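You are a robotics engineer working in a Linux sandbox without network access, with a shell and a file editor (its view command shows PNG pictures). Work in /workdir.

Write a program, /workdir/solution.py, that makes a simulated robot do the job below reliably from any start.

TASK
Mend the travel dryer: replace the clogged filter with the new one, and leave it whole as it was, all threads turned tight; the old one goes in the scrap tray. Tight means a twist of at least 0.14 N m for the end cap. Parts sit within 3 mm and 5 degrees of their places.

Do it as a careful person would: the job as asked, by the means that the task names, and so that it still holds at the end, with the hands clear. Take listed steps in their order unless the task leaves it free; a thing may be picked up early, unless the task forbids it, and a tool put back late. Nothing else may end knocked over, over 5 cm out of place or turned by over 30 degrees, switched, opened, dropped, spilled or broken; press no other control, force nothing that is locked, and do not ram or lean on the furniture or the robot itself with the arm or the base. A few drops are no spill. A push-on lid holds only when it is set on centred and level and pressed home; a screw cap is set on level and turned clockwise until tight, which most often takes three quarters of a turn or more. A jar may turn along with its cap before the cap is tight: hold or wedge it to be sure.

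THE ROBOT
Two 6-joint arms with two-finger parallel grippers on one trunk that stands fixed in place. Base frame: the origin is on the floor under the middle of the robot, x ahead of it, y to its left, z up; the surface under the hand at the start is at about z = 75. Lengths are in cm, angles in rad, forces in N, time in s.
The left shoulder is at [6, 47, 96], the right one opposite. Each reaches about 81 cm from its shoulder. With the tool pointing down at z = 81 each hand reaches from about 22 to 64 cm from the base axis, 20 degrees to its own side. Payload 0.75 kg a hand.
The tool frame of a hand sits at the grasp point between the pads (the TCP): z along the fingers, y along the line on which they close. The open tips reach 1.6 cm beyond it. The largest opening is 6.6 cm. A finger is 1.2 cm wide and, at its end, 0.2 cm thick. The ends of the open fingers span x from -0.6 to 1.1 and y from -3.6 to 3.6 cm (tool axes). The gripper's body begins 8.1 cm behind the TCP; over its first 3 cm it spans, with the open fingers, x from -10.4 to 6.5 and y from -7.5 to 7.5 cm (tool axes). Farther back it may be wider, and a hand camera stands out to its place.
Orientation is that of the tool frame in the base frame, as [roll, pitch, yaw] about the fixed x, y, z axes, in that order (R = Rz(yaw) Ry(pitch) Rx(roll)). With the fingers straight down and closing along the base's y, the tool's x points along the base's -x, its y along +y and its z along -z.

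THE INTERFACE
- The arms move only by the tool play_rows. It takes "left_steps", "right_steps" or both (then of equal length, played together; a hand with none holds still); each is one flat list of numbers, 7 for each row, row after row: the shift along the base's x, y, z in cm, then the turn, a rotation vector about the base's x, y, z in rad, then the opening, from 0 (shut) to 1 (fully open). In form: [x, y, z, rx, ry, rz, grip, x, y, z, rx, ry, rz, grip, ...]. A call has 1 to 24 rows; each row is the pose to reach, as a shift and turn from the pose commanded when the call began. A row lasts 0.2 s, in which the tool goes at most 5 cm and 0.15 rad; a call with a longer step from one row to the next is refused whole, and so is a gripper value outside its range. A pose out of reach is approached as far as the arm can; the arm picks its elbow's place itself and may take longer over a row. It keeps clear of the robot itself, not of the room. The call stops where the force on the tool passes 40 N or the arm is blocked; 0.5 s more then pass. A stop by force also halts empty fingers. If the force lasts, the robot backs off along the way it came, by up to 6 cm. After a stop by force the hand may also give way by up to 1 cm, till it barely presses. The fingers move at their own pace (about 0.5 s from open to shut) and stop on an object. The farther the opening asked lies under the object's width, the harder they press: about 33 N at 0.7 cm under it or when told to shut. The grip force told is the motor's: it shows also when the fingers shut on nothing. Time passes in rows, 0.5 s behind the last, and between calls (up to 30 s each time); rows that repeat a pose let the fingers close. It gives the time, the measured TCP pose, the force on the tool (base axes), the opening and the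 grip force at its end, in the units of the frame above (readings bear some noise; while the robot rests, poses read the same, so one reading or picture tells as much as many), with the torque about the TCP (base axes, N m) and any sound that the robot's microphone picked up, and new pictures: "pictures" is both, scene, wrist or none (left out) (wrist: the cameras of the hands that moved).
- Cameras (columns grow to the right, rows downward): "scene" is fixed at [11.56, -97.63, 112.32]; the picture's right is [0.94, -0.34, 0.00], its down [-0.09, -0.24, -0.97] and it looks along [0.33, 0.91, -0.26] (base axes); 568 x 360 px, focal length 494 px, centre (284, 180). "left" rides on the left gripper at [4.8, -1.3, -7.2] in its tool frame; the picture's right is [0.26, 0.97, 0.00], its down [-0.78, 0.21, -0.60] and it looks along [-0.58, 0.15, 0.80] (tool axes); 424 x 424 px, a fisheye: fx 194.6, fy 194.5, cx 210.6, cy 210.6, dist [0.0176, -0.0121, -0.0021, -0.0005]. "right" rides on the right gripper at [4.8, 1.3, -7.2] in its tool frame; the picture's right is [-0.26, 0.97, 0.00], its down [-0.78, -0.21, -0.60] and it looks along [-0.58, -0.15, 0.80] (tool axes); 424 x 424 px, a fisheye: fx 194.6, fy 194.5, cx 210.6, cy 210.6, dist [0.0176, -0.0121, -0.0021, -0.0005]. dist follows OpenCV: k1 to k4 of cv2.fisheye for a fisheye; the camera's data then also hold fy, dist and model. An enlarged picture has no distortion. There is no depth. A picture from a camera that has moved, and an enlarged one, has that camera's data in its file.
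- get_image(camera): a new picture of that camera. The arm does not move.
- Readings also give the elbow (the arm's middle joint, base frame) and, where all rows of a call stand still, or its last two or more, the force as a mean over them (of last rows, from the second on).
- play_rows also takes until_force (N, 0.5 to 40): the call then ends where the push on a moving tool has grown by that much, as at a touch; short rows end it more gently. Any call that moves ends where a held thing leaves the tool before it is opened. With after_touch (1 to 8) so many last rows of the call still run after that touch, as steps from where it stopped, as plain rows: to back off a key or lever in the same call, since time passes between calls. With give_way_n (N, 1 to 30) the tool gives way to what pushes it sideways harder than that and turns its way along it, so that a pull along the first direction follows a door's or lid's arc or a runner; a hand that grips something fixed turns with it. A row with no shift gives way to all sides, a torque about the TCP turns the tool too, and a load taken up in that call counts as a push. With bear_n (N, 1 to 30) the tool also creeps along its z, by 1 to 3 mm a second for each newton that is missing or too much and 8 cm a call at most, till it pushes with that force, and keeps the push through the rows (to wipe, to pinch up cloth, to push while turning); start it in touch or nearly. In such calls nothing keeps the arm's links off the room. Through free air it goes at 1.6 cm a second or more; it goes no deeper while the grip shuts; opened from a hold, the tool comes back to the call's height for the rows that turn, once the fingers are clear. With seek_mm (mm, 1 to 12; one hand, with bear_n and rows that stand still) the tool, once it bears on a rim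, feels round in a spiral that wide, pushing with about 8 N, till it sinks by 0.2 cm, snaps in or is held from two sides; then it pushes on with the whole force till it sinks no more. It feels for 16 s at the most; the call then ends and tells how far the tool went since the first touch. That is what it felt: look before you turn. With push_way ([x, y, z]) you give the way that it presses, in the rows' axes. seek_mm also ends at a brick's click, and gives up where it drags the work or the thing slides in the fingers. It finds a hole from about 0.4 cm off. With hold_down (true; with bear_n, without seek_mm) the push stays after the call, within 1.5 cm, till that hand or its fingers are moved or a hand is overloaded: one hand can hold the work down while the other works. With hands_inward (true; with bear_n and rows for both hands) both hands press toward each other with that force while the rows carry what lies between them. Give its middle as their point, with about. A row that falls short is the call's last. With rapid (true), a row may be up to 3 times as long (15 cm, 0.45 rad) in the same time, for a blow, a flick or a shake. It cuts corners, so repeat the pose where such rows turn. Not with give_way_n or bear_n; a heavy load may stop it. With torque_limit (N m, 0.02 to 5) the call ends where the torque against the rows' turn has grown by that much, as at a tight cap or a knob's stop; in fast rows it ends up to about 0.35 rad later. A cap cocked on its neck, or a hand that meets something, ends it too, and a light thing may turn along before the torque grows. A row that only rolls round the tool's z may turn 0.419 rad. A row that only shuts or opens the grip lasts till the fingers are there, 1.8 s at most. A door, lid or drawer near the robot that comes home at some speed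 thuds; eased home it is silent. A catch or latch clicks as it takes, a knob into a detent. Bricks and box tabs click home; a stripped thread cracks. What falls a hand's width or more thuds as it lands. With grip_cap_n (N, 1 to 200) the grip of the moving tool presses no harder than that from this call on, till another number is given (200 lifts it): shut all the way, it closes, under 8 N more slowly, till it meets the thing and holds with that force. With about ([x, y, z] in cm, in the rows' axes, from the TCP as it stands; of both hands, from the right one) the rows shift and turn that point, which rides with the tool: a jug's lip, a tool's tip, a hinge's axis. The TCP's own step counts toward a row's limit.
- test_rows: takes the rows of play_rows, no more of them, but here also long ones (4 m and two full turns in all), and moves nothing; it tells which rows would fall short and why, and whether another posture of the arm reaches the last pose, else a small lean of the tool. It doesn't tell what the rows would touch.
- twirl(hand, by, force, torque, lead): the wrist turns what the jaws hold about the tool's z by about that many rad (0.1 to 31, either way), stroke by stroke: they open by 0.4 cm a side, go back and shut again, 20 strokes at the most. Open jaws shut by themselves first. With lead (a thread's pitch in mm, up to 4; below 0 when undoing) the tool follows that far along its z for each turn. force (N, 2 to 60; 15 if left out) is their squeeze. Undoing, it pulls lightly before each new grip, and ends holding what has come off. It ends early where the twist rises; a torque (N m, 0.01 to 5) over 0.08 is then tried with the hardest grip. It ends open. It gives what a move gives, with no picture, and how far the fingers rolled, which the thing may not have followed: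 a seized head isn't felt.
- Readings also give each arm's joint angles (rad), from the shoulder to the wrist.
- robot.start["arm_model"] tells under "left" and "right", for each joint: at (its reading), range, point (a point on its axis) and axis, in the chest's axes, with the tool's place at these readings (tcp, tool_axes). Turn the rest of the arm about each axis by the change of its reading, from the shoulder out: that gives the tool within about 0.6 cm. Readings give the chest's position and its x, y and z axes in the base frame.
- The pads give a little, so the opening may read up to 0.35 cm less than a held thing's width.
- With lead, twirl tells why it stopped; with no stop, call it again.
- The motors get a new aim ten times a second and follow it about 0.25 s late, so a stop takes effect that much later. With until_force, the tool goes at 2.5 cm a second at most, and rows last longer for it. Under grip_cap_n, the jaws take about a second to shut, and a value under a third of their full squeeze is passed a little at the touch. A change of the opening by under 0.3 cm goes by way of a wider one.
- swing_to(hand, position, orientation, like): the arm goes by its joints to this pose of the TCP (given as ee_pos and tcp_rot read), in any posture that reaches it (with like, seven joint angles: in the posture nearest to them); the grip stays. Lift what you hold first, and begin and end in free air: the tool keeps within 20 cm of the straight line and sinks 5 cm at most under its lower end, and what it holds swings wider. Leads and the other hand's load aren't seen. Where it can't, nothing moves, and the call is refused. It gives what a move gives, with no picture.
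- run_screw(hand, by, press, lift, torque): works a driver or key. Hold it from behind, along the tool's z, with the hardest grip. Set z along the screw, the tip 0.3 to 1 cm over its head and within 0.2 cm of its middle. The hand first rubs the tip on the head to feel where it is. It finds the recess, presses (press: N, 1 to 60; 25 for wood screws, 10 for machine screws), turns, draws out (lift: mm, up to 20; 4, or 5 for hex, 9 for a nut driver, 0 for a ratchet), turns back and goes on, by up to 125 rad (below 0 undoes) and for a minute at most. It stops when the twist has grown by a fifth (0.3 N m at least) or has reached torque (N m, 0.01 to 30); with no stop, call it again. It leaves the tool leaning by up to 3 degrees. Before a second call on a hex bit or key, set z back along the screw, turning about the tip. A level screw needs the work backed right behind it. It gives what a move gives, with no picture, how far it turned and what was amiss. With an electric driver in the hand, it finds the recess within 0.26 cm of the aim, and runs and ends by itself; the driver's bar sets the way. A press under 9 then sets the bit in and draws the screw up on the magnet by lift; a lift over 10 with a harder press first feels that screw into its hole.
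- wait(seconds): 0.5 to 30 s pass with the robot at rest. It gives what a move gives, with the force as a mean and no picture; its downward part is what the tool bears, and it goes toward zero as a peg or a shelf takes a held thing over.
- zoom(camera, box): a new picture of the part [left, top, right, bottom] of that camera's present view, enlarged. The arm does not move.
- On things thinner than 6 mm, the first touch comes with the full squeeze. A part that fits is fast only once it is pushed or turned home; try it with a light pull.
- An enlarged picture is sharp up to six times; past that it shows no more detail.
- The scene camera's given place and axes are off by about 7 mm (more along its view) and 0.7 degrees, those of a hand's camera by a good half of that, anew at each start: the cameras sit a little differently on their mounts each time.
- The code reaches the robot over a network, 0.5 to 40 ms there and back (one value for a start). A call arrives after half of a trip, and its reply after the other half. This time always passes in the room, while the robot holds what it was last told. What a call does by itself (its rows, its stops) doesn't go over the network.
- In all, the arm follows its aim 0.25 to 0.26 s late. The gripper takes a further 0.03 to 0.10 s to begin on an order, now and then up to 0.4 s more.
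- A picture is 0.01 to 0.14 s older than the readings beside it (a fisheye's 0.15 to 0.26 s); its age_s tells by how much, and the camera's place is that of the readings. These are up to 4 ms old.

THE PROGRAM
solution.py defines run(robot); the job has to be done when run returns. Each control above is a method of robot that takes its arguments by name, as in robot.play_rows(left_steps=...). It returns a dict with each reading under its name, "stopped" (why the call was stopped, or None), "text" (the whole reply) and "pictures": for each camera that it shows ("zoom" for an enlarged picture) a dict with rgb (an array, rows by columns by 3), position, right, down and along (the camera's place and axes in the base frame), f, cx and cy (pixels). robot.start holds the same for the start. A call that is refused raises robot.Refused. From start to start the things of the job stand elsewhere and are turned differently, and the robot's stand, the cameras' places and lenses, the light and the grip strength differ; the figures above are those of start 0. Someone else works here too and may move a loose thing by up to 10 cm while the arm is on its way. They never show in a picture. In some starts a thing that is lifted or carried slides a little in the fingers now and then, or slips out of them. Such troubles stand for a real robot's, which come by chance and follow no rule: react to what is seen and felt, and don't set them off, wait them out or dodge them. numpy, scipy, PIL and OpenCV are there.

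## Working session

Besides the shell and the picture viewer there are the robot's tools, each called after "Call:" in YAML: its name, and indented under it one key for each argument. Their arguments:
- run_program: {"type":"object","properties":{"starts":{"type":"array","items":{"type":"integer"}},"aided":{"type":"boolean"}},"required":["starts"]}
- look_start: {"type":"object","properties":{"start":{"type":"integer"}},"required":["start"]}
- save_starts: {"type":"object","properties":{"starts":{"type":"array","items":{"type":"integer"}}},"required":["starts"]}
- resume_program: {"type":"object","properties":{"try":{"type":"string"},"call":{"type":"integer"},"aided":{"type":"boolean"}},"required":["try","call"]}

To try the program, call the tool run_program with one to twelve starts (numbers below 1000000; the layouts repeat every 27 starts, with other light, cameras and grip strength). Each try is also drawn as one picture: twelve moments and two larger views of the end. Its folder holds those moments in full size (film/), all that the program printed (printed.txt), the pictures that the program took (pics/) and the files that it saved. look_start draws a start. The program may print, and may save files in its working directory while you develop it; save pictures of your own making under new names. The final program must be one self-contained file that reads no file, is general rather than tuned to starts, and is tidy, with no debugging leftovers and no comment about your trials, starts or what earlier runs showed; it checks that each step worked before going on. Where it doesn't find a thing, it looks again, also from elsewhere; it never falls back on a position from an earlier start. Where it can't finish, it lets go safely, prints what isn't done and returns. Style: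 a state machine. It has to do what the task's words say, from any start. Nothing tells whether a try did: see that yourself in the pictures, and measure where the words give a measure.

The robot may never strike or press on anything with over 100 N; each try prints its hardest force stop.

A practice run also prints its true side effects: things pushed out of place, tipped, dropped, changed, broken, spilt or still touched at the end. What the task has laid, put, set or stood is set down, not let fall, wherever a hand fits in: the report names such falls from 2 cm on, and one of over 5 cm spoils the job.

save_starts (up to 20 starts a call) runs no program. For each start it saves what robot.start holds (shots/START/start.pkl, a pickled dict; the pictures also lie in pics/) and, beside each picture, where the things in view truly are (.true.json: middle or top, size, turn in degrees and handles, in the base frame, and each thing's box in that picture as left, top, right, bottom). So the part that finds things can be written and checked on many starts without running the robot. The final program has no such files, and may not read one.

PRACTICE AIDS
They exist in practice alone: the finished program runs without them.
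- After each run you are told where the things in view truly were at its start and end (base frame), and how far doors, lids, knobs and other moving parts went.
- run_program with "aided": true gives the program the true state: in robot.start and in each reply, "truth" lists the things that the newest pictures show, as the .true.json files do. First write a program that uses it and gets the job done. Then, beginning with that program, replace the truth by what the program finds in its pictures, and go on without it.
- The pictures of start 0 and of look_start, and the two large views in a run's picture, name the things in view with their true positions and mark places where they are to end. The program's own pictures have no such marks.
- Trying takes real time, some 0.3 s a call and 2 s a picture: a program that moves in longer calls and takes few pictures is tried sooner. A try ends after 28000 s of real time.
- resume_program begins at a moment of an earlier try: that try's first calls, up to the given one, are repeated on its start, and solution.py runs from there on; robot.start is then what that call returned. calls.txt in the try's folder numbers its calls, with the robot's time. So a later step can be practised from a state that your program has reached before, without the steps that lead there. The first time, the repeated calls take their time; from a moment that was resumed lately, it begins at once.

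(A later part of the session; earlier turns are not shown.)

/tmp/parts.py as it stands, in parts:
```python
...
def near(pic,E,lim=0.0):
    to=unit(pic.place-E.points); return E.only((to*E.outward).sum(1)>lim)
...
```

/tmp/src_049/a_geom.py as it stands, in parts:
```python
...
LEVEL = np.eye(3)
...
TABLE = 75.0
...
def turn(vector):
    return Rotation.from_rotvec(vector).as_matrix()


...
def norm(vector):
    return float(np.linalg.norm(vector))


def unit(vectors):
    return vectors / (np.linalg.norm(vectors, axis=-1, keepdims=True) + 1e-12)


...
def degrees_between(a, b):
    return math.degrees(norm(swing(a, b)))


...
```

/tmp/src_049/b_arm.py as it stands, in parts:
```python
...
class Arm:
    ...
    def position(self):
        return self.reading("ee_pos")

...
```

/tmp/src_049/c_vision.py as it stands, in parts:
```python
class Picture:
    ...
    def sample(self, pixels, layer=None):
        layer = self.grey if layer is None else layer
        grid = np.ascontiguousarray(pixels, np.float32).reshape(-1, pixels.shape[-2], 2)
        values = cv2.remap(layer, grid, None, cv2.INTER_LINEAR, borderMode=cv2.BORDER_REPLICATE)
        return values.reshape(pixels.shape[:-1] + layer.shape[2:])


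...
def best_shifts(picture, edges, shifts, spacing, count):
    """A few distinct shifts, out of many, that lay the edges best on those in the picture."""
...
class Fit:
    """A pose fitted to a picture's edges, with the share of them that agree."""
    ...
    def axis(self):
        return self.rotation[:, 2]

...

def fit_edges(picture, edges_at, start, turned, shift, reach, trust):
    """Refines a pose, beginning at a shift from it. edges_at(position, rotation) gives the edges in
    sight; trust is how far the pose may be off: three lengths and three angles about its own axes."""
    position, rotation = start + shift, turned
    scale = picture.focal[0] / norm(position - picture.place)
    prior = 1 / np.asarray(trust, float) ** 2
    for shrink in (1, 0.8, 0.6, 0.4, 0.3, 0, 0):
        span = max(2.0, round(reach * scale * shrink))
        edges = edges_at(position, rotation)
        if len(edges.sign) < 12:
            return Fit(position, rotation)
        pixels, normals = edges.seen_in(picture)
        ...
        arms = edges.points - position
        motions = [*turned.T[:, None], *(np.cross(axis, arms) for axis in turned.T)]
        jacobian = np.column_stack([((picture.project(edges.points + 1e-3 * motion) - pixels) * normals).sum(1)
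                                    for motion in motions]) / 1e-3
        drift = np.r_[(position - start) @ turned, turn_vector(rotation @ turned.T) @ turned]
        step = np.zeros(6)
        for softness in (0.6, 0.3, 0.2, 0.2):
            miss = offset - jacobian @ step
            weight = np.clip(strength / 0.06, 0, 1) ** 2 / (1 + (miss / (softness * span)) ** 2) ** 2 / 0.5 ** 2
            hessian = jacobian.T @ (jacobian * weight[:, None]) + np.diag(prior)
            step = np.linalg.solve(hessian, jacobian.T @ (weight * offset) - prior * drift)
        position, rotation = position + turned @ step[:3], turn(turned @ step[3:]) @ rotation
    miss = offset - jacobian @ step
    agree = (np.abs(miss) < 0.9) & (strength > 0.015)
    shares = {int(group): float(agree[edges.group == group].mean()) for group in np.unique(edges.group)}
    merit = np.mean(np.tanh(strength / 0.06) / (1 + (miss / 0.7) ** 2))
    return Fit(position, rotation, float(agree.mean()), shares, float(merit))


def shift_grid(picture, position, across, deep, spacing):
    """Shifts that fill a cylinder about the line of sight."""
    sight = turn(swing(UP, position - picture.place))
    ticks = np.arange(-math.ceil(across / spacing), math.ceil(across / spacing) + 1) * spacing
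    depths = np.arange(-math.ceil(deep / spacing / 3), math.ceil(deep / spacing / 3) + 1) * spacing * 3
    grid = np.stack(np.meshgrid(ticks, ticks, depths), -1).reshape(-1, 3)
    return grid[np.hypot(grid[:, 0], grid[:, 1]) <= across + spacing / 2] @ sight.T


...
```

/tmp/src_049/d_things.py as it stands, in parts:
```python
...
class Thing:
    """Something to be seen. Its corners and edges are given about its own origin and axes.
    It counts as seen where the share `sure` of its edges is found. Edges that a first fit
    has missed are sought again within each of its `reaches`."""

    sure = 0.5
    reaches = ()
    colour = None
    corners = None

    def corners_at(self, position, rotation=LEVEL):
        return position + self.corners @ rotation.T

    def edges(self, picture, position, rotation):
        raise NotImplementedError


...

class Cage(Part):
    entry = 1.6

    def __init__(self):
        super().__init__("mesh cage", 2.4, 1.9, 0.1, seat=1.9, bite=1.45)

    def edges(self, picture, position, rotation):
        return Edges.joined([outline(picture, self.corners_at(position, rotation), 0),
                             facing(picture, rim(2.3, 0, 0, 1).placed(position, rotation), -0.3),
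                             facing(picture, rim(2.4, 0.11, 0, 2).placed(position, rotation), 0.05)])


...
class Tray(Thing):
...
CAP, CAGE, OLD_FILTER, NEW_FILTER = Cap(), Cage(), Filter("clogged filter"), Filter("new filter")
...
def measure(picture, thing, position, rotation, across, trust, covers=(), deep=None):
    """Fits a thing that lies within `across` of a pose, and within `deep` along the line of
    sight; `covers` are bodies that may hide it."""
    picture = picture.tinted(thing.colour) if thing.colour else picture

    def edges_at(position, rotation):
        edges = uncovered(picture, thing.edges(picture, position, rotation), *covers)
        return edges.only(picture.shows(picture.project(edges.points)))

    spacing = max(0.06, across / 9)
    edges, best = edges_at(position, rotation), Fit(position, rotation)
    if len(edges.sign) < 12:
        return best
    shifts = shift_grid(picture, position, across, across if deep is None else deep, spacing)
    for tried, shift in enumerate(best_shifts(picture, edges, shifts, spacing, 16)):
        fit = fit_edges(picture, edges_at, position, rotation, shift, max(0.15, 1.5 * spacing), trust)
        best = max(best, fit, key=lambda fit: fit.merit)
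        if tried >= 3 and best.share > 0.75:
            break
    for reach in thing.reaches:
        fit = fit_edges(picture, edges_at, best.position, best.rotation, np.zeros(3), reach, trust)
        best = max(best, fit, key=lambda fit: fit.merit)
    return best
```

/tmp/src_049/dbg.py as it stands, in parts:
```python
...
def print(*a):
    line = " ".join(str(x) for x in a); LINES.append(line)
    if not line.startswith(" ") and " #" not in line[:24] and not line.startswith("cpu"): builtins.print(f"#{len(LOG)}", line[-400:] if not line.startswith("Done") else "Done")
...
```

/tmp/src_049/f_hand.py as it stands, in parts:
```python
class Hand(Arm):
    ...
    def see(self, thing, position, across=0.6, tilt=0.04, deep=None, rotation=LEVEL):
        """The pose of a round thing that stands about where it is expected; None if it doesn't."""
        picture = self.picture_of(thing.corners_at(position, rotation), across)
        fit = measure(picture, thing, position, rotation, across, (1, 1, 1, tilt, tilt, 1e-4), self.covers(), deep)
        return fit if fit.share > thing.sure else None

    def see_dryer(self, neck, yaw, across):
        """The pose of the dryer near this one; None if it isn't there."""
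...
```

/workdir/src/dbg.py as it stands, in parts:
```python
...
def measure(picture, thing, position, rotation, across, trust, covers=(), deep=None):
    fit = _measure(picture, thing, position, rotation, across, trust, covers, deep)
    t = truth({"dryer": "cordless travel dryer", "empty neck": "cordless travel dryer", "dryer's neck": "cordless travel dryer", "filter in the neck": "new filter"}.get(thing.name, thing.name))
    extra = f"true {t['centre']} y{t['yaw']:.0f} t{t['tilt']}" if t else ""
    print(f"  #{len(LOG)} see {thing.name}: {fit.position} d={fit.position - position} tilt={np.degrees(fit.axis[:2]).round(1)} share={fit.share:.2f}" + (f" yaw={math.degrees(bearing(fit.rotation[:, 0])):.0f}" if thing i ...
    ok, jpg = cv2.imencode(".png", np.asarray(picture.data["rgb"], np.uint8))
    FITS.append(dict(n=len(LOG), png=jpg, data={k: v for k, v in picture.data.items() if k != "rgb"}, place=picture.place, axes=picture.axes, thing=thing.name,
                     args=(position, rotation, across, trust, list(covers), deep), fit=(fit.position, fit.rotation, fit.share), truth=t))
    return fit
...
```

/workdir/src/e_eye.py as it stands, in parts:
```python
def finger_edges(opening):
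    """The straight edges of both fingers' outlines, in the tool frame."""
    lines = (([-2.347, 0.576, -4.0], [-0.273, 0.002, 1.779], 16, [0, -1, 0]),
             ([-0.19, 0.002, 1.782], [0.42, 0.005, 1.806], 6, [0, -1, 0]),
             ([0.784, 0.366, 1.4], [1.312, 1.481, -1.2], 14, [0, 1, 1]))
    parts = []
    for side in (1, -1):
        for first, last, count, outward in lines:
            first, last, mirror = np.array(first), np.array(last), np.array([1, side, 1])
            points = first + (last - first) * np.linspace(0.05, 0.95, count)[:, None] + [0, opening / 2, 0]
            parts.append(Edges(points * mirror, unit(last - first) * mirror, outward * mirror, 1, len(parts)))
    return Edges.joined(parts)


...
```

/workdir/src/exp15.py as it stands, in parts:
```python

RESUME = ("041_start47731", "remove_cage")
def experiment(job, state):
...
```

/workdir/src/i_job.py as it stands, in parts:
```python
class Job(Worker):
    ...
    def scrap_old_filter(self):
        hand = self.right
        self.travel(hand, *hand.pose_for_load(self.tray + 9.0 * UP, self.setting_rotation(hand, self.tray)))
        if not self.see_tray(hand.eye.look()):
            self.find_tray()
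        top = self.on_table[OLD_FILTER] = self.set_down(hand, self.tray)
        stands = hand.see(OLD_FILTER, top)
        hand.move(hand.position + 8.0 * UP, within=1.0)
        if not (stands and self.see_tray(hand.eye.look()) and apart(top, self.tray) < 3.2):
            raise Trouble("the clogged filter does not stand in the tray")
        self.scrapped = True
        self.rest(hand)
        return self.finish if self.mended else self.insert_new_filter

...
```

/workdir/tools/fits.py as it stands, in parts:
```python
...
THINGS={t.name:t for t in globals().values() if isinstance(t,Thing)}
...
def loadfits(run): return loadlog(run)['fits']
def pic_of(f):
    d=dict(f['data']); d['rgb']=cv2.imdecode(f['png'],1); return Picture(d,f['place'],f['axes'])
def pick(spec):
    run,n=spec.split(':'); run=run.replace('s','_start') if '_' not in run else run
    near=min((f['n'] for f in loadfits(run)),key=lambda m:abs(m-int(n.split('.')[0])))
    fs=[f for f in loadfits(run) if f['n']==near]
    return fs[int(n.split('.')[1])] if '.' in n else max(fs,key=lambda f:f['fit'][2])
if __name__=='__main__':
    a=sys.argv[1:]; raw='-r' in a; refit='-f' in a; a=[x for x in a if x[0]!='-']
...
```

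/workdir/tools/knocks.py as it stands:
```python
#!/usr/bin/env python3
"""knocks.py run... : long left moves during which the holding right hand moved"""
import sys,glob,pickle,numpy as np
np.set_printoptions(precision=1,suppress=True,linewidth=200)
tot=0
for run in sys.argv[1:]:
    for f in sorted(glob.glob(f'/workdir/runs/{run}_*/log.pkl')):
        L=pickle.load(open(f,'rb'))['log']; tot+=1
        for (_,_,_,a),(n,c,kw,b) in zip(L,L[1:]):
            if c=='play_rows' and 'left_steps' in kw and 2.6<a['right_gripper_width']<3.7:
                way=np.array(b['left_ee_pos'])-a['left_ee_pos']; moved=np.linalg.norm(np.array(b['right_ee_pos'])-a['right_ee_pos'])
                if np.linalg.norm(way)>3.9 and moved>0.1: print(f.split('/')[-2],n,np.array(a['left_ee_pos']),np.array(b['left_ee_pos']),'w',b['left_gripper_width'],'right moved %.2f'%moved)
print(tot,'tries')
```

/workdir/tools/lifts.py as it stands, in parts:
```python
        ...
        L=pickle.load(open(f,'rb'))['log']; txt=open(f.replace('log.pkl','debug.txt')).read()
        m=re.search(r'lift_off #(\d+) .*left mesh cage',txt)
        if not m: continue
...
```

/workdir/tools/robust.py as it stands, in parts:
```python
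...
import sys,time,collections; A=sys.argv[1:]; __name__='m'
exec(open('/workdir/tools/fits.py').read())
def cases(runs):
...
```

View /tmp/m.png

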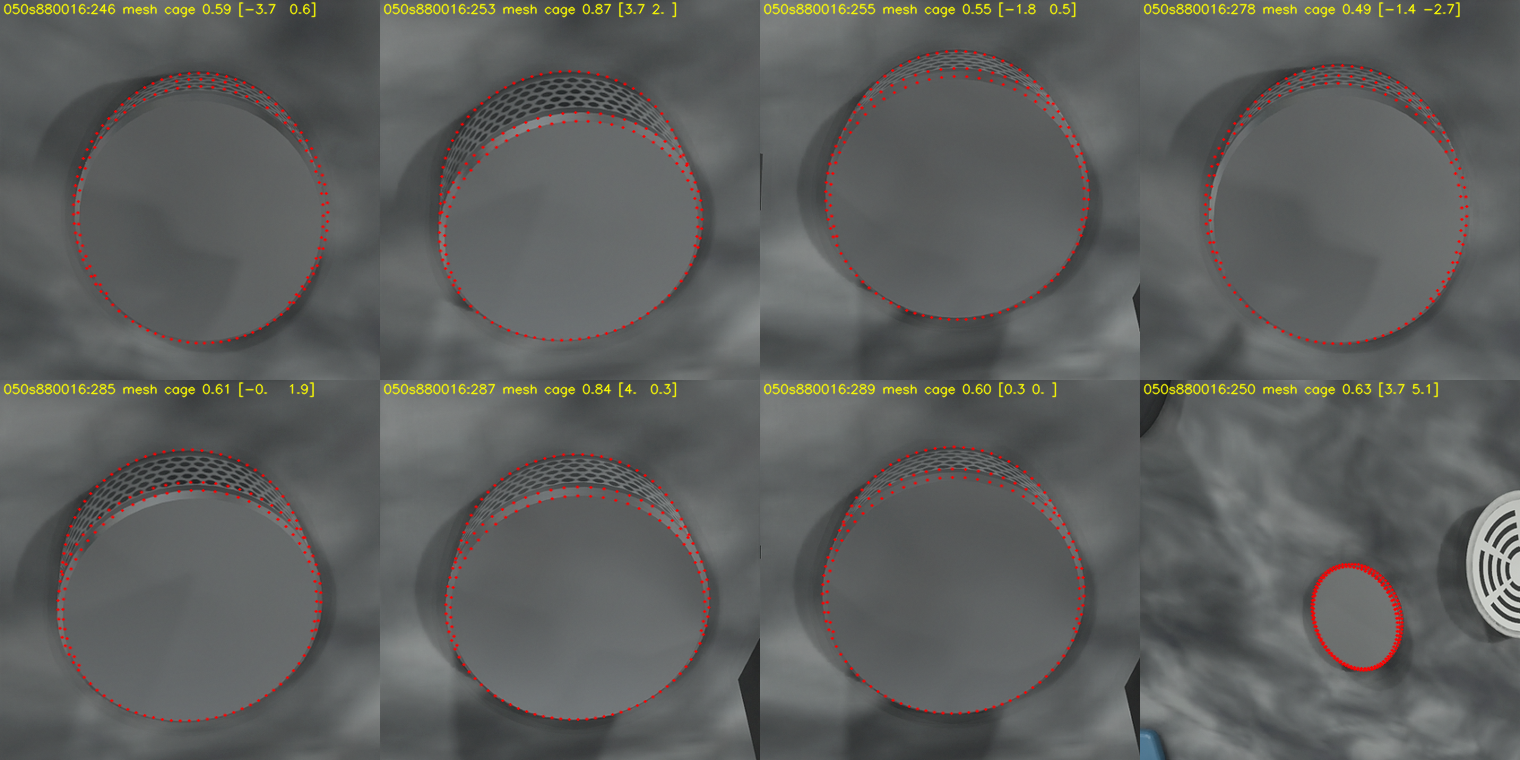

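```bash
cd /workdir; cat tools/dev.py | head -30; cat > /tmp/st.py <<'EOF'
exec(open('/workdir/tools/fits.py').read().split("if __name__")[0])
import os, collections
runs=sorted(os.path.basename(d) for p in ('036','041','042','047','048','049','050') for d in glob.glob(f'/workdir/runs/{p}_*'))
for name in ('mesh cage','new filter','filter in the neck','clogged filter','end cap'):
  for where in ('table','dryer'):
    rows=[]
    for run in runs:
        by=collections.defaultdict(list)
        for f in loadfits(run):
            if f['thing']==name and (f['fit'][0][2]<80)==(where=='table') and f['args'][3][3]<0.1: by[f['n']].append(f)
        for n,fs in by.items():
            f=max(fs,key=lambda f:f['fit'][2]); rows.append((f['fit'][2],run,n))
    s=np.array([r[0] for r in rows])
    if len(s): print(name,where,len(s),np.histogram(s,np.arange(0,1.01,0.1))[0])
    if name=='mesh cage' or where=='table': print('   ',' '.join(f"{r[1].replace('_start','s')}:{r[2]}={r[0]:.2f}" for r in rows if 0.25<r[0]<0.68))
EOF
python /tmp/st.py
```

```text
import glob, json, pickle, sys
for _f in sorted(glob.glob('/workdir/src/[a-z]_*.py')): exec(compile(open(_f).read(), _f, 'exec'), globals())
np.set_printoptions(precision=3, suppress=True, linewidth=200)
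def loadpic(f):
    d=json.load(open(f[:-4]+'.json')); d={k:(np.array(v) if isinstance(v,list) else v) for k,v in d.items()}
    d['rgb']=cv2.imread(f)[:,:,::-1].copy(); return d
def rpose(r,n): return np.array(r[n+'_ee_pos']),Rotation.from_euler('xyz',r[n+'_tcp_rot']).as_matrix()
def draw(pic, edges_list, scale=1, gamma=0.75):
    im=(255*(pic.rgb/255)**gamma).astype(np.uint8); im=cv2.resize(im,None,fx=scale,fy=scale,interpolation=cv2.INTER_CUBIC)
    for k,e in enumerate(edges_list):
        pts=e.points if hasattr(e,'points') else e
        for u in pic.project(pts):
            if np.abs(u).max()<3000: cv2.circle(im,tuple(int(v) for v in ((u+.5)*scale-.5)*16),14,[(255,0,0),(0,255,0),(255,255,0),(255,0,255)][k%4],-1,cv2.LINE_AA,4)
    return im
def sheet(ims, cols, out='/tmp/m.png', labels=None):
    h=max(i.shape[0] for i in ims); w=max(i.shape[1] for i in ims); rows=-(-len(ims)//cols)
    W=np.zeros((rows*h,cols*w,3),np.uint8)
    for k,i in enumerate(ims):
        y,x=k//cols*h,k%cols*w; W[y:y+i.shape[0],x:x+i.shape[1]]=i
        if labels: cv2.putText(W,str(labels[k]),(x+3,y+13),0,0.42,(255,255,0),1,cv2.LINE_AA)
    cv2.imwrite(out,W[:,:,::-1])
mesh cage table 170 [  5   4   0   1   1   7   9  37 104   2]
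    048s5:191=0.56 048s5:196=0.65 048s5:199=0.62 050s880016:246=0.59 050s880016:250=0.63 050s880016:255=0.55 050s880016:278=0.49 050s880016:282=0.61 050s880016:285=0.61 050s880016:289=0.60 050s880016:309=0.57 050s880016:312=0.32 050s880016:313=0.62 050s880016:316=0.59 050s880016:321=0.64 050s880016:326=0.53
mesh cage dryer 315 [  0   1   5  34  36  13   2  58 157   9]
    041s47731:89=0.33 041s47731:90=0.51 041s47731:91=0.39 041s47731:94=0.34 041s47731:95=0.42 041s47731:96=0.40 041s47731:99=0.35 041s47731:100=0.46 041s47731:101=0.35 041s47731:116=0.33 041s47731:117=0.41 041s47731:126=0.35 041s47731:127=0.36 041s47731:128=0.52 041s47731:137=0.36 041s47731:138=0.52 041s47731:145=0.35 041s47731:146=0.48 041s47731:160=0.33 041s47731:161=0.48 041s47731:170=0.39 041s47731:171=0.38 041s47731:172=0.47 041s47731:181=0.49 041s47731:182=0.35 041s47731:187=0.45 041s47731:188=0.37 047s5:87=0.39 048s11:92=0.41 048s11:94=0.46 048s11:96=0.32 048s11:110=0.51 048s11:112=0.64 048s11:113=0.31 048s11:128=0.45 048s11:130=0.54 048s11:131=0.40 048s11:133=0.32 048s11:145=0.43 048s11:147=0.46 048s11:148=0.43 048s11:150=0.46 048s11:171=0.42 048s11:173=0.45 048s11:175=0.47 048s11:177=0.42 048s11:190=0.50 048s11:192=0.56 048s11:193=0.35 048s11:195=0.46 048s11:206=0.46 048s11:208=0.32 048s11:210=0.37 048s11:221=0.43 048s11:223=0.39 048s11:244=0.39 048s11:246=0.30 048s11:248=0.25 048s11:263=0.43 048s11:265=0.35 048s11:267=0.28 048s11:269=0.55 048s11:283=0.50 048s11:285=0.51 048s11:286=0.35 048s11:300=0.46 048s11:302=0.33 048s11:304=0.38 048s11:306=0.53 048s11:314=0.50 048s11:316=0.53 048s11:317=0.34 048s11:319=0.45 048s11:351=0.42 048s11:353=0.29 048s11:355=0.42 048s11:356=0.38 048s11:370=0.47 048s11:372=0.58 048s11:373=0.34 048s11:386=0.49 048s11:388=0.32 048s11:390=0.34 048s11:399=0.50 048s11:401=0.29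 048s11:403=0.45 049s11:109=0.35 049s11:114=0.41 050s880016:93=0.42 050s880016:98=0.68
new filter table 245 [25  1  1  2  1  1 22 97 91  4]
    036s211332:14=0.65 036s240435:13=0.65 036s454034:13=0.63 036s52850:13=0.60 036s52850:14=0.33 036s52850:15=0.43 036s52850:16=0.34 036s52850:19=0.66 041s473974:13=0.66 041s47731:13=0.67 042s47731:13=0.66 049s11:13=0.64 049s3:14=0.61 049s47731:13=0.64 050s19005:157=0.27 050s385991:13=0.63 050s394959:14=0.65 050s415132:13=0.68 050s749601:13=0.68 050s880016:13=0.68 050s936308:13=0.63 050s980970:13=0.65
    
filter in the neck dryer 298 [  0   1   9  27  30  12  30  18 133  38]
clogged filter table 42 [ 0  0  0  0  0  0  1  5 23 13]
    036s211332:136=0.61
end cap table 169 [ 7  1  0  0  0  0  0  0 79 82]
    
end cap dryer 864 [  0   0   0   0   0   0   0   0 555 309]
```

```bash
cd /workdir; cat > /tmp/ev.py <<'EOF'
exec(open('/workdir/tools/fits.py').read().split("if __name__")[0])
import os, collections, inspect
src=open('/workdir/src/c_vision.py').read()
a=src.index('def fit_edges'); b=src.index('def shift_grid'); base=src[a:b]
def variant(agree,weight,merit):
    exec(base.replace('strength > 0.015',f'strength > {agree}').replace('np.clip(strength / 0.06',f'np.clip(strength / {weight}').replace('np.tanh(strength / 0.06',f'np.tanh(strength / {merit}'),globals())
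hard=[pick(s) for s in '048s5:191 048s5:196 048s5:199 050s880016:246 050s880016:250 050s880016:255 050s880016:278 050s880016:282 050s880016:285 050s880016:289 050s880016:309 050s880016:313 050s880016:316 050s880016:321 050s880016:326'.split()]
runs=sorted(os.path.basename(d) for p in ('050',) for d in glob.glob(f'/workdir/runs/{p}_*'))
absent=[f for run in runs+['036_start52850'] for f in loadfits(run) if f['thing'] in('mesh cage','new filter') and f['fit'][0][2]<80 and f['fit'][2]<0.45 and f['args'][3][3]<0.1][:24]
wrong=[f for run in ('048_start11','041_start47731') for f in loadfits(run) if f['thing']=='mesh cage' and f['fit'][0][2]>80 and 0.44<f['fit'][2]<0.66 and f['args'][3][3]<0.1][::2][:14]
wrong2=[f for run in runs+['049_start3','049_start56828'] for f in loadfits(run) if f['thing'] in ('filter in the neck',) and 0.4<f['fit'][2]<0.66 and f['args'][3][3]<0.1][:14]
for v in eval(sys.argv[1]):
    variant(*v); print('==',v)
    for name,S in (('hard',hard),('absent',absent),('askew cage',wrong),('not filter',wrong2)):
        R=[measure(pic_of(f),THINGS[f['thing']],*f['args']) for f in S]
        print(f"{name:10s}",' '.join(f"{r.share:.2f}" for r in R))
        if name=='hard': print("   tilt x ",' '.join(f"{math.degrees(r.axis[0]):+4.1f}" for r in R))
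EOF
python /tmp/ev.py "[(0.015,0.06,0.06),(0.008,0.03,0.03)]" & python /tmp/ev.py "[(0.008,0.06,0.06),(0.005,0.02,0.02)]" > /tmp/o2; wait; cat /tmp/o2
```

```text
== (0.015, 0.06, 0.06)
hard       0.56 0.65 0.62 0.59 0.63 0.55 0.49 0.61 0.61 0.60 0.57 0.62 0.59 0.64 0.53
   tilt x  +1.4 +2.9 +0.1 -3.7 +3.7 -1.8 -1.4 +3.6 -0.0 +0.3 -1.0 +2.8 -0.2 +4.3 +2.8
absent     0.27 0.03 0.05 0.06 0.10 0.19 0.05 0.08 0.08 0.32 0.04 0.12 0.33 0.43 0.34
askew cage 0.46 0.64 0.54 0.46 0.47 0.56 0.46 0.50 0.46 0.50 0.45 0.58 0.50 0.51
not filter 0.43 0.53 0.55 0.45 0.46 0.52 0.42 0.47 0.52
== (0.008, 0.03, 0.03)
hard       0.59 0.67 0.82 0.64 0.61 0.59 0.51 0.62 0.64 0.79 0.62 0.63 0.84 0.63 0.80
   tilt x  +1.4 +2.6 +3.9 -1.9 +3.9 -1.8 -3.0 +3.6 +0.0 +1.9 +2.3 +2.7 +3.7 +3.4 +0.5
absent     0.30 0.21 0.21 0.16 0.18 0.45 0.14 0.15 0.20 0.34 0.20 0.22 0.37 0.47 0.36
askew cage 0.46 0.65 0.56 0.48 0.50 0.59 0.51 0.51 0.48 0.49 0.49 0.59 0.58 0.53
not filter 0.42 0.51 0.61 0.47 0.42 0.54 0.39 0.47 0.52
== (0.008, 0.06, 0.06)
hard       0.58 0.67 0.62 0.64 0.63 0.59 0.51 0.61 0.61 0.62 0.61 0.63 0.60 0.66 0.57
   tilt x  +1.4 +2.9 +0.1 -3.7 +3.7 -1.8 -1.4 +3.6 -0.0 +0.3 -1.0 +2.8 -0.2 +4.3 +2.8
absent     0.30 0.13 0.20 0.17 0.18 0.34 0.16 0.14 0.12 0.36 0.19 0.17 0.38 0.45 0.37
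askew cage 0.47 0.64 0.57 0.50 0.51 0.57 0.48 0.50 0.48 0.52 0.49 0.59 0.52 0.54
not filter 0.43 0.53 0.60 0.45 0.47 0.54 0.42 0.48 0.52
== (0.005, 0.02, 0.02)
hard       0.61 0.66 0.81 0.65 0.64 0.59 0.60 0.61 0.64 0.77 0.65 0.63 0.62 0.63 0.81
   tilt x  +1.5 +2.6 +3.8 +1.6 +4.0 -1.8 +0.3 +3.6 +0.0 +1.9 +2.3 +2.7 -0.2 +3.2 +0.5
absent     0.30 0.34 0.30 0.26 0.27 0.38 0.28 0.19 0.25 0.40 0.31 0.30 0.43 0.48 0.39
askew cage 0.46 0.66 0.59 0.47 0.53 0.57 0.55 0.51 0.50 0.53 0.50 0.61 0.56 0.54
not filter 0.46 0.46 0.63 0.45 0.47 0.55 0.42 0.49 0.55
```

```bash
cd /workdir; python - <<'EOF'
p='src/d_things.py'; s=open(p).read()
s=s.replace('''    for reach in thing.reaches:
        fit = fit_edges(picture, edges_at, best.position, best.rotation, np.zeros(3), reach, trust)
        best = max(best, fit, key=lambda fit: fit.merit)
    return best
''','''    for reach in thing.reaches:
        fit = fit_edges(picture, edges_at, best.position, best.rotation, np.zeros(3), reach, trust)
        best = max(best, fit, key=lambda fit: fit.merit)
    first, sideways = best, unit(np.cross(best.axis, best.position - picture.place))
    for tip in thing.tips if 0.3 < first.share < 0.8 else ():
        tipped = turn(tip * sideways) @ first.rotation
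        shift = (tipped[:, 2] - first.axis) * thing.height / 2
        best = max(best, fit_edges(picture, edges_at, first.position, tipped, shift, 0.08, trust), key=lambda fit: fit.merit)
    return best
''')
s=s.replace('''    reaches = ()
    colour = None''','''    reaches = tips = ()
    colour = None''')
s=s.replace('''class Cage(Part):
    entry = 1.6
''','''class Cage(Part):
    entry, tips = 1.6, (0.04, -0.04, 0.08, -0.08, 0.12, -0.12)
''')
open(p,'w').write(s)
EOF
python /tmp/ev.py "[(0.015,0.06,0.06),(0.008,0.03,0.03)]" & python /tmp/ev.py "[(0.008,0.06,0.06),(0.01,0.04,0.04)]" > /tmp/o2; wait; cat /tmp/o2
```

```text
== (0.015, 0.06, 0.06)
hard       0.79 0.65 0.84 0.58 0.62 0.69 0.49 0.61 0.88 0.76 0.80 0.62 0.86 0.65 0.61
   tilt x  +4.0 +2.7 +3.9 -2.0 +4.0 +0.6 -1.4 +3.6 +3.7 +1.9 +3.9 +2.8 +3.7 +4.7 -0.7
absent     0.27 0.03 0.05 0.06 0.10 0.19 0.05 0.08 0.08 0.32 0.04 0.12 0.33 0.43 0.34
askew cage 0.45 0.77 0.53 0.46 0.48 0.56 0.49 0.46 0.47 0.47 0.43 0.58 0.50 0.51
not filter 0.43 0.53 0.55 0.45 0.46 0.52 0.42 0.47 0.52
== (0.008, 0.03, 0.03)
hard       0.83 0.67 0.82 0.81 0.62 0.73 0.51 0.61 0.88 0.77 0.71 0.63 0.84 0.66 0.80
   tilt x  +4.1 +2.6 +3.9 +3.9 +4.0 +0.6 -3.0 +3.6 +3.8 +1.9 +2.8 +2.7 +3.7 +4.4 +0.5
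absent     0.30 0.21 0.21 0.16 0.18 0.45 0.14 0.15 0.20 0.37 0.20 0.22 0.37 0.47 0.36
askew cage 0.46 0.80 0.56 0.48 0.53 0.63 0.51 0.51 0.48 0.57 0.50 0.62 0.57 0.53
not filter 0.42 0.51 0.61 0.47 0.42 0.54 0.39 0.47 0.52
== (0.008, 0.06, 0.06)
hard       0.84 0.66 0.86 0.60 0.63 0.74 0.51 0.61 0.90 0.79 0.83 0.63 0.88 0.66 0.65
   tilt x  +4.0 +2.7 +3.9 -2.0 +4.0 +0.6 -1.4 +3.6 +3.7 +1.9 +3.9 +2.8 +3.7 +4.7 -0.7
absent     0.30 0.13 0.20 0.17 0.18 0.34 0.16 0.14 0.12 0.35 0.19 0.17 0.38 0.45 0.37
askew cage 0.45 0.81 0.56 0.50 0.52 0.57 0.50 0.48 0.49 0.51 0.46 0.59 0.52 0.54
not filter 0.43 0.53 0.60 0.45 0.47 0.54 0.42 0.48 0.52
== (0.01, 0.04, 0.04)
hard       0.82 0.65 0.84 0.80 0.62 0.70 0.50 0.61 0.88 0.76 0.82 0.63 0.88 0.66 0.78
   tilt x  +4.1 +2.7 +3.9 +3.9 +4.0 +0.6 -1.5 +3.7 +3.8 +1.9 +3.9 +2.7 +3.7 +4.7 +0.5
absent     0.29 0.14 0.12 0.13 0.15 0.31 0.11 0.14 0.14 0.34 0.17 0.15 0.37 0.46 0.36
askew cage 0.43 0.79 0.55 0.46 0.52 0.59 0.50 0.51 0.47 0.55 0.45 0.62 0.49 0.47
not filter 0.43 0.53 0.57 0.49 0.44 0.54 0.42 0.48 0.52
```

```bash
cd /workdir; python - <<'EOF'
p='src/c_vision.py'; s=open(p).read()
s=s.replace('strength > 0.015','strength > 0.01').replace('np.clip(strength / 0.06','np.clip(strength / 0.04').replace('np.tanh(strength / 0.06','np.tanh(strength / 0.04')
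open(p,'w').write(s)
EOF
cat > /tmp/reg.py <<'EOF'
exec(open('/workdir/tools/fits.py').read().split("if __name__")[0])
import os, collections, random
random.seed(int(sys.argv[1]))
runs=sorted(os.path.basename(d) for p in sys.argv[2].split(',') for d in glob.glob(f'/workdir/runs/{p}_*'))
by=collections.defaultdict(list)
for run in runs:
    for f in loadfits(run): f['run']=run; by[f['thing']].append(f)
for name,fs in by.items():
    if name=='rim': continue
    th=THINGS[name]; fs=random.sample(fs,min(len(fs),int(sys.argv[3]))); out=[]; odd=[]
    for f in fs:
        r=measure(pic_of(f),th,*f['args']); p,R,s=f['fit']
        good=s>th.sure
        d=norm(r.position-p); t=degrees_between(r.axis,R[:,2])
        if good: out.append((d,t,r.share-s))
        if (r.share>th.sure)!=good or good and (d>0.25 or t>2): odd.append(f"{f['run'].replace('_start','s')}:{f['n']} {s:.2f}>{r.share:.2f} d{d:.2f} t{t:.1f}")
    o=np.array(out); print(f"{name:20s} n={len(o)}/{len(fs)} d med {np.median(o[:,0]):.3f} 95% {np.percentile(o[:,0],95):.3f}; tilt {np.median(o[:,1]):.2f} {np.percentile(o[:,1],95):.2f}; share {o[:,2].mean():+.3f}"); 
    for l in odd: print('     ',l)
EOF
python /tmp/reg.py 1 041 70 > /tmp/o1 & python /tmp/reg.py 2 050 70 > /tmp/o2; wait; cat /tmp/o1 /tmp/o2
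```

```text
dryer                n=58/70 d med 0.024 95% 1.034; tilt 0.10 3.69; share -0.009
      041s790791:10 0.52>0.44 d0.07 t0.3
      041s790791:22 0.44>0.48 d1.42 t1.3
      041s790791:137 0.51>0.57 d0.31 t1.7
      041s960737:150 0.85>0.38 d1.38 t5.7
      041s183591:22 0.41>0.48 d0.12 t0.1
      041s42195:19 0.68>0.54 d0.59 t0.6
      041s564400:10 0.66>0.67 d0.37 t0.1
      041s6440:23 0.76>0.40 d1.75 t3.7
      041s564400:142 0.51>0.55 d0.71 t0.5
      041s42195:114 0.81>0.77 d0.97 t3.9
      041s768460:11 0.53>0.51 d0.35 t2.6
      041s56828:147 0.56>0.53 d3.62 t4.7
      041s960737:152 0.64>0.65 d0.37 t1.3
      041s564400:138 0.42>0.47 d0.26 t1.3
new filter           n=61/70 d med 0.001 95% 0.002; tilt 0.01 0.03; share +0.013
end cap              n=70/70 d med 0.000 95% 0.000; tilt 0.00 0.02; share +0.005
mesh cage            n=60/70 d med 0.001 95% 0.012; tilt 0.01 0.19; share +0.008
scrap tray           n=37/37 d med 0.000 95% 0.009; tilt 0.00 0.07; share -0.001
filter in the neck   n=61/70 d med 0.001 95% 0.005; tilt 0.02 0.06; share +0.016
      041s47731:192 0.61>0.59 d0.01 t0.1
clogged filter       n=37/37 d med 0.001 95% 0.009; tilt 0.01 0.05; share +0.011
empty neck           n=29/40 d med 0.002 95% 0.297; tilt 0.03 3.39; share -0.018
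      041s47731:163 0.71>0.42 d0.06 t0.6
      041s47731:175 0.62>0.28 d0.46 t5.3
      041s183591:126 0.76>0.77 d0.76 t5.2
dryer's neck         n=70/70 d med 0.000 95% 0.000; tilt 0.00 0.00; share -0.000
dryer                n=52/70 d med 0.015 95% 0.914; tilt 0.09 2.33; share -0.005
      050s394959:154 0.42>0.46 d0.72 t2.8
      050s880016:124 0.62>0.60 d1.02 t3.4
      050s880016:192 0.46>0.64 d0.44 t2.9
      050s19005:11 0.86>0.61 d2.41 t12.6
      050s880016:192 0.41>0.66 d0.62 t0.3
      050s54082:23 0.49>0.49 d0.83 t0.2
      050s936308:23 0.44>0.45 d0.02 t0.2
      050s749601:10 0.64>0.28 d3.90 t1.9
new filter           n=46/70 d med 0.001 95% 0.003; tilt 0.01 0.03; share +0.017
      050s880016:13 0.68>0.59 d0.76 t3.7
      050s936308:168 0.59>0.63 d0.02 t0.4
end cap              n=70/70 d med 0.000 95% 0.001; tilt 0.00 0.02; share +0.006
mesh cage            n=64/70 d med 0.001 95% 0.012; tilt 0.02 0.23; share +0.008
      050s880016:289 0.60>0.76 d0.05 t1.6
      050s880016:246 0.59>0.80 d0.21 t7.9
scrap tray           n=36/36 d med 0.000 95% 0.108; tilt 0.00 0.99; share -0.002
      050s677239:128 0.94>0.88 d0.27 t2.4
      050s880016:139 0.83>0.85 d0.37 t2.1
filter in the neck   n=57/70 d med 0.001 95% 0.012; tilt 0.02 0.38; share +0.020
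      050s980970:184 0.51>0.73 d0.55 t15.0
      050s54082:95 0.67>0.66 d0.25 t7.4
clogged filter       n=40/45 d med 0.001 95% 0.015; tilt 0.01 0.27; share +0.014
      050s415132:145 0.62>0.62 d0.30 t9.0
empty neck           n=31/43 d med 0.002 95% 0.100; tilt 0.04 1.21; share +0.007
      050s19005:127 0.80>0.88 d0.48 t2.8
dryer's neck         n=70/70 d med 0.000 95% 0.001; tilt 0.00 0.00; share -0.001
```

```bash
cd /workdir; python - <<'EOF'
p='src/c_vision.py'; s=open(p).read()
s=s.replace('strength > 0.01)','strength > clear / 4)').replace('np.clip(strength / 0.04','np.clip(strength / clear').replace('np.tanh(strength / 0.04','np.tanh(strength / clear')
s=s.replace('''def fit_edges(picture, edges_at, start, turned, shift, reach, trust):
    """Refines a pose, beginning at a shift from it. edges_at(position, rotation) gives the edges in
    sight; trust is how far the pose may be off: three lengths and three angles about its own axes."""
''','''def fit_edges(picture, edges_at, start, turned, shift, reach, trust, clear=0.06):
    """Refines a pose, beginning at a shift from it. edges_at(position, rotation) gives the edges in
    sight; trust is how far the pose may be off: three lengths and three angles about its own axes;
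    clear is the contrast from which on an edge counts fully."""
''')
open(p,'w').write(s)
p='src/d_things.py'; s=open(p).read()
a=s.index('    spacing = max(0.06, across / 9)'); b=s.index('def finger_edges')
s=s[:a]+'''    def better(best, *start):
        return max(best, fit_edges(picture, edges_at, *start, trust, thing.clear), key=lambda fit: fit.merit)

    spacing = max(0.06, across / 9)
    edges, best = edges_at(position, rotation), Fit(position, rotation)
    if len(edges.sign) < 12:
        return best
    shifts = shift_grid(picture, position, across, across if deep is None else deep, spacing)
    for tried, shift in enumerate(best_shifts(picture, edges, shifts, spacing, 16)):
        best = better(best, position, rotation, shift, max(0.15, 1.5 * spacing))
        if tried >= 3 and best.share > 0.75:
            break
    for reach in thing.reaches:
        best = better(best, best.position, best.rotation, np.zeros(3), reach)
    first, sideways = best, unit(np.cross(best.axis, best.position - picture.place))
    for tip in thing.tips if 0.3 < first.share < 0.8 else ():
        tipped = turn(tip * sideways) @ first.rotation
        best = better(best, first.position, tipped, (tipped[:, 2] - first.axis) * thing.height / 2, 0.08)
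    return best


'''+s[b:]
s=s.replace('''    It counts as seen where the share `sure` of its edges is found. Edges that a first fit
    has missed are sought again within each of its `reaches`."""

    sure = 0.5
''','''    It counts as seen where the share `sure` of its edges is found. Edges that a first fit has
    missed are sought again within each of its `reaches`, and with the thing tipped by its `tips`."""

    sure, clear = 0.5, 0.06
''')
s=s.replace('''    entry, tips = 1.6, (0.04, -0.04, 0.08, -0.08, 0.12, -0.12)
''','''    entry, clear = 1.6, 0.04
    tips = (0.04, -0.04, 0.08, -0.08, 0.12, -0.12)
''')
open(p,'w').write(s)
p='src/f_hand.py'; s=open(p).read()
s=s.replace('''        """The pose of a round thing that stands about where it is expected; None if it doesn't."""
''','''        """The pose of a round thing that stands about where it is expected; None if it doesn't.
        Fewer edges will do on the table, where it may be faint but no other rims are near."""
''')
s=s.replace('''        return fit if fit.share > thing.sure else None

    def see_dryer''','''        return fit if fit.share > thing.sure - (0.12 if position[2] < TABLE + 8 else 0) else None

    def see_dryer''')
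open(p,'w').write(s)
EOF
sed -i "s/^for name,fs in by.items():/for name,fs in by.items():\n    if len(sys.argv)>4 and name not in sys.argv[4].split(','): continue/" /tmp/reg.py
python /tmp/reg.py 1 041,036 400 "mesh cage" > /tmp/o1 & (python /tmp/reg.py 2 050,048,049 400 "mesh cage";  python /tmp/reg.py 2 050 20 "dryer,new filter") > /tmp/o2; wait; cat /tmp/o1 /tmp/o2
```

```text
mesh cage            n=357/394 d med 0.000 95% 0.001; tilt 0.00 0.03; share +0.002
      036s211332:105 0.59>0.62 d0.08 t2.7
      041s56828:104 0.63>0.72 d0.10 t3.3
      036s211332:105 0.57>0.63 d0.03 t0.5
      041s183591:101 0.44>0.72 d0.13 t3.7
mesh cage            n=265/346 d med 0.000 95% 0.006; tilt 0.00 0.18; share +0.004
      048s5:191 0.56>0.79 d0.04 t2.7
      050s880016:326 0.53>0.61 d0.12 t4.0
      050s880016:309 0.57>0.80 d0.09 t4.9
      050s880016:285 0.61>0.88 d0.13 t3.8
      050s880016:316 0.59>0.86 d0.12 t4.0
      048s5:199 0.62>0.84 d0.15 t3.8
      048s11:112 0.64>0.77 d0.09 t3.2
      048s11:269 0.55>0.85 d0.10 t2.5
      050s880016:289 0.60>0.76 d0.05 t1.6
      048s11:306 0.53>0.85 d0.17 t4.9
      050s880016:255 0.55>0.69 d0.03 t2.4
dryer                n=16/20 d med 0.000 95% 0.000; tilt 0.00 0.00; share +0.000
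new filter           n=17/20 d med 0.000 95% 0.000; tilt 0.00 0.00; share +0.000Traceback (most recent call last):
  File "<stdin>", line 13, in <module>
ValueError: substring not found
```

```bash
cd /workdir; python - <<'EOF'
p='src/d_things.py'; s=open(p).read()
a=s.index('    spacing = max(0.06, across / 9)')
s=s[:a]+'''    def better(best, *start):
        return max(best, fit_edges(picture, edges_at, *start, trust, thing.clear), key=lambda fit: fit.merit)

    spacing = max(0.06, across / 9)
    edges, best = edges_at(position, rotation), Fit(position, rotation)
    if len(edges.sign) < 12:
        return best
    shifts = shift_grid(picture, position, across, across if deep is None else deep, spacing)
    for tried, shift in enumerate(best_shifts(picture, edges, shifts, spacing, 16)):
        best = better(best, position, rotation, shift, max(0.15, 1.5 * spacing))
        if tried >= 3 and best.share > 0.75:
            break
    for reach in thing.reaches:
        best = better(best, best.position, best.rotation, np.zeros(3), reach)
    first, sideways = best, unit(np.cross(best.axis, best.position - picture.place))
    for tip in thing.tips if 0.3 < first.share < 0.8 else ():
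        tipped = turn(tip * sideways) @ first.rotation
        best = better(best, first.position, tipped, (tipped[:, 2] - first.axis) * thing.height / 2, 0.08)
    return best


'''
def rep(s,a,b):
    assert s.count(a)==1,a
    return s.replace(a,b)
s=rep(s,'''    It counts as seen where the share `sure` of its edges is found. Edges that a first fit
    has missed are sought again within each of its `reaches`."""

    sure = 0.5
''','''    It counts as seen where the share `sure` of its edges is found. Edges that a first fit has
    missed are sought again within each of its `reaches`, and with the thing tipped by its `tips`."""

    sure, clear = 0.5, 0.06
''')
s=rep(s,'''    entry, tips = 1.6, (0.04, -0.04, 0.08, -0.08, 0.12, -0.12)
''','''    entry, clear = 1.6, 0.04
    tips = (0.04, -0.04, 0.08, -0.08, 0.12, -0.12)
''')
open(p,'w').write(s)
p='src/f_hand.py'; s=open(p).read()
s=rep(s,'''        """The pose of a round thing that stands about where it is expected; None if it doesn't."""
''','''        """The pose of a round thing that stands about where it is expected; None if it doesn't.
        Fewer edges will do on the table, where it may be faint but no other rims are near."""
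''')
s=rep(s,'''        return fit if fit.share > thing.sure else None

    def see_dryer''','''        return fit if fit.share > thing.sure - (0.12 if position[2] < TABLE + 8 else 0) else None

    def see_dryer''')
open(p,'w').write(s)
EOF
python /tmp/reg.py 1 041,036 400 "mesh cage" > /tmp/o1 & (python /tmp/reg.py 2 050,048,049 400 "mesh cage") > /tmp/o2; wait; cat /tmp/o1 /tmp/o2
```

```text
mesh cage            n=357/394 d med 0.001 95% 0.008; tilt 0.01 0.16; share +0.009
      036s211332:105 0.59>0.62 d0.03 t2.0
      041s56828:104 0.63>0.74 d0.10 t3.2
      036s211332:105 0.57>0.61 d0.00 t0.0
mesh cage            n=265/346 d med 0.001 95% 0.017; tilt 0.02 0.35; share +0.011
      048s5:191 0.56>0.82 d0.04 t2.7
      050s980970:112 0.52>0.74 d0.26 t1.0
      050s880016:326 0.53>0.78 d0.13 t3.1
      050s880016:309 0.57>0.82 d0.09 t4.9
      050s880016:285 0.61>0.88 d0.13 t3.8
      050s880016:316 0.59>0.88 d0.12 t4.0
      048s5:199 0.62>0.84 d0.15 t3.8
      048s11:112 0.64>0.79 d0.09 t3.2
      048s11:269 0.55>0.87 d0.10 t2.6
      050s880016:289 0.60>0.76 d0.05 t1.6
      048s11:306 0.53>0.86 d0.17 t4.9
      050s880016:246 0.59>0.80 d0.21 t7.9
      050s880016:255 0.55>0.70 d0.03 t2.4
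      048s11:372 0.58>0.62 d0.14 t4.0
```

```bash
cd /workdir; cat > /tmp/cross.py <<'EOF'
exec(open('/workdir/tools/fits.py').read().split("if __name__")[0])
import os
runs=sorted(os.path.basename(d) for p in sys.argv[1].split(',') for d in glob.glob(f'/workdir/runs/{p}_*'))
res={}
for run in runs:
    for f in loadfits(run):
        A=THINGS[f['thing']]
        if A in (CAP,CAGE,NEW_FILTER) and f['fit'][0][2]<80 and f['fit'][2]>0.6 and f['args'][3][3]==0.08:
            far=norm(f['fit'][0]-f['place'])>20; p=pic_of(f)
            for B in (CAP,CAGE,NEW_FILTER):
                ray=f['fit'][0]-f['place']; mid=f['place']+ray*(TABLE+B.height-f['place'][2])/ray[2]; deep=0.5+0.05*norm(mid-f['place'])
                r=measure(p,B,mid,LEVEL,0.45,f['args'][3],f['args'][4],deep)
                ok=r.lean<12 and abs(r.position[2]-mid[2])<deep
                res.setdefault((far,A.name,B.name),[]).append(r.share*(1 if ok else -1))
for k in sorted(res):
    v=np.array(res[k]); print(k,len(v),'passing lean/depth',(v>0).sum(),'top',np.sort(v)[::-1][:5].round(2),'low',np.sort(v)[:2].round(2) if k[1]==k[2] else '')
EOF
python /tmp/cross.py 041,048 > /tmp/o1 & python /tmp/cross.py 050 > /tmp/o2; wait; cat /tmp/o1 /tmp/o2; python tools/knocks.py 050; python tools/lifts.py 050 | cut -c1-60
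```

```text
(False, 'end cap', 'end cap') 13 passing lean/depth 13 top [0.9 0.9 0.9 0.9 0.9] low [0.82 0.82]
(False, 'end cap', 'mesh cage') 13 passing lean/depth 13 top [0.55 0.53 0.48 0.48 0.47] low 
(False, 'end cap', 'new filter') 13 passing lean/depth 2 top [ 0.41  0.38 -0.33 -0.49 -0.49] low 
(False, 'mesh cage', 'end cap') 13 passing lean/depth 13 top [0.15 0.15 0.14 0.14 0.14] low 
(False, 'mesh cage', 'mesh cage') 13 passing lean/depth 13 top [0.9  0.87 0.84 0.83 0.81] low [0.76 0.76]
(False, 'mesh cage', 'new filter') 13 passing lean/depth 13 top [0.63 0.55 0.55 0.54 0.54] low 
(False, 'new filter', 'end cap') 14 passing lean/depth 14 top [0.15 0.15 0.15 0.15 0.15] low 
(False, 'new filter', 'mesh cage') 14 passing lean/depth 14 top [0.58 0.58 0.57 0.57 0.57] low 
(False, 'new filter', 'new filter') 14 passing lean/depth 14 top [0.89 0.87 0.86 0.86 0.83] low [0.73 0.74]
(True, 'end cap', 'end cap') 2 passing lean/depth 2 top [0.91 0.91] low [0.91 0.91]
(True, 'end cap', 'mesh cage') 2 passing lean/depth 2 top [0.49 0.49] low 
(True, 'end cap', 'new filter') 2 passing lean/depth 2 top [0.69 0.69] low 
(True, 'mesh cage', 'end cap') 2 passing lean/depth 0 top [-0.13 -0.14] low 
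(True, 'mesh cage', 'mesh cage') 2 passing lean/depth 2 top [0.72 0.67] low [0.67 0.72]
(True, 'mesh cage', 'new filter') 2 passing lean/depth 0 top [-0.69 -0.71] low 
(True, 'new filter', 'end cap') 16 passing lean/depth 16 top [0.18 0.16 0.16 0.15 0.15] low 
(True, 'new filter', 'mesh cage') 16 passing lean/depth 3 top [ 0.6   0.6   0.44 -0.51 -0.51] low 
(True, 'new filter', 'new filter') 16 passing lean/depth 16 top [0.88 0.87 0.86 0.84 0.84] low [0.64 0.66]
(False, 'end cap', 'end cap') 11 passing lean/depth 11 top [0.9 0.9 0.9 0.9 0.9] low [0.82 0.82]
(False, 'end cap', 'mesh cage') 11 passing lean/depth 11 top [0.5  0.5  0.48 0.47 0.46] low 
(False, 'end cap', 'new filter') 11 passing lean/depth 2 top [ 0.31  0.3  -0.47 -0.48 -0.49] low 
(False, 'mesh cage', 'end cap') 14 passing lean/depth 14 top [0.15 0.15 0.14 0.14 0.14] low 
(False, 'mesh cage', 'mesh cage') 14 passing lean/depth 14 top [0.89 0.88 0.87 0.85 0.85] low [0.77 0.78]
(False, 'mesh cage', 'new filter') 14 passing lean/depth 14 top [0.63 0.6  0.6  0.58 0.56] low 
(False, 'new filter', 'end cap') 13 passing lean/depth 13 top [0.16 0.16 0.16 0.15 0.14] low 
(False, 'new filter', 'mesh cage') 13 passing lean/depth 13 top [0.59 0.59 0.58 0.57 0.56] low 
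(False, 'new filter', 'new filter') 13 passing lean/depth 13 top [0.84 0.84 0.79 0.78 0.77] low [0.7  0.73]
(True, 'mesh cage', 'end cap') 4 passing lean/depth 0 top [-0.13 -0.13 -0.14 -0.14] low 
(True, 'mesh cage', 'mesh cage') 4 passing lean/depth 4 top [0.63 0.63 0.62 0.61] low [0.61 0.62]
(True, 'mesh cage', 'new filter') 4 passing lean/depth 0 top [-0.6  -0.63 -0.68 -0.72] low 
(True, 'new filter', 'end cap') 14 passing lean/depth 14 top [0.16 0.15 0.15 0.15 0.15] low 
(True, 'new filter', 'mesh cage') 14 passing lean/depth 5 top [0.63 0.62 0.6  0.59 0.57] low 
(True, 'new filter', 'new filter') 14 passing lean/depth 14 top [0.87 0.84 0.84 0.79 0.79] low [0.62 0.63]
050_start880016 211 [23.4 17.9 84.5] [25.3 17.4 80.4] w 6.58 right moved 1.20
050_start880016 225 [25.9 18.  81.5] [26.2 17.8 98.2] w 3.99 right moved 0.92
12 tries
0.44 050_start980970 [+32.00 +13.00] [+0.13 +0.04 +0.90] [+0
0.38 050_start749601 [+27.00  +5.00] [+0.33 +0.05 +0.84] [+0
0.33 050_start677239 [+32.00 +13.00] [+0.25 +0.12 +0.70] [+0
0.30 050_start19005 [+25.00 +13.00] [+0.20 +0.08 +0.57] [+0.
0.30 050_start614393 [+35.00  +9.00] [+0.28 -0.06 +0.56] [+0
0.29 050_start394959 [+31.00  +1.00] [+0.24 +0.17 +1.05] [+0
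0.29 050_start385991 [+30.00 +16.00] [+0.18 -0.10 +0.82] [+0
0.29 050_start54082 [+31.00  +2.00] [+0.19 +0.17 +1.00] [+0.
0.28 050_start936308 [+32.00  +7.00] [+0.20 +0.02 +0.78] [+0
0.26 050_start415132 [+26.00  -2.00] [-0.04 +0.06 +1.10] [+0
0.25 050_start880016 [+30.00 +10.00] [+0.25 -0.03 +0.72] [+0
0.24 050_start777523 [+31.00  +8.00] [+0.15 -0.02 +0.93] [-0
12 [+0.25 +0.29 +0.38]
```

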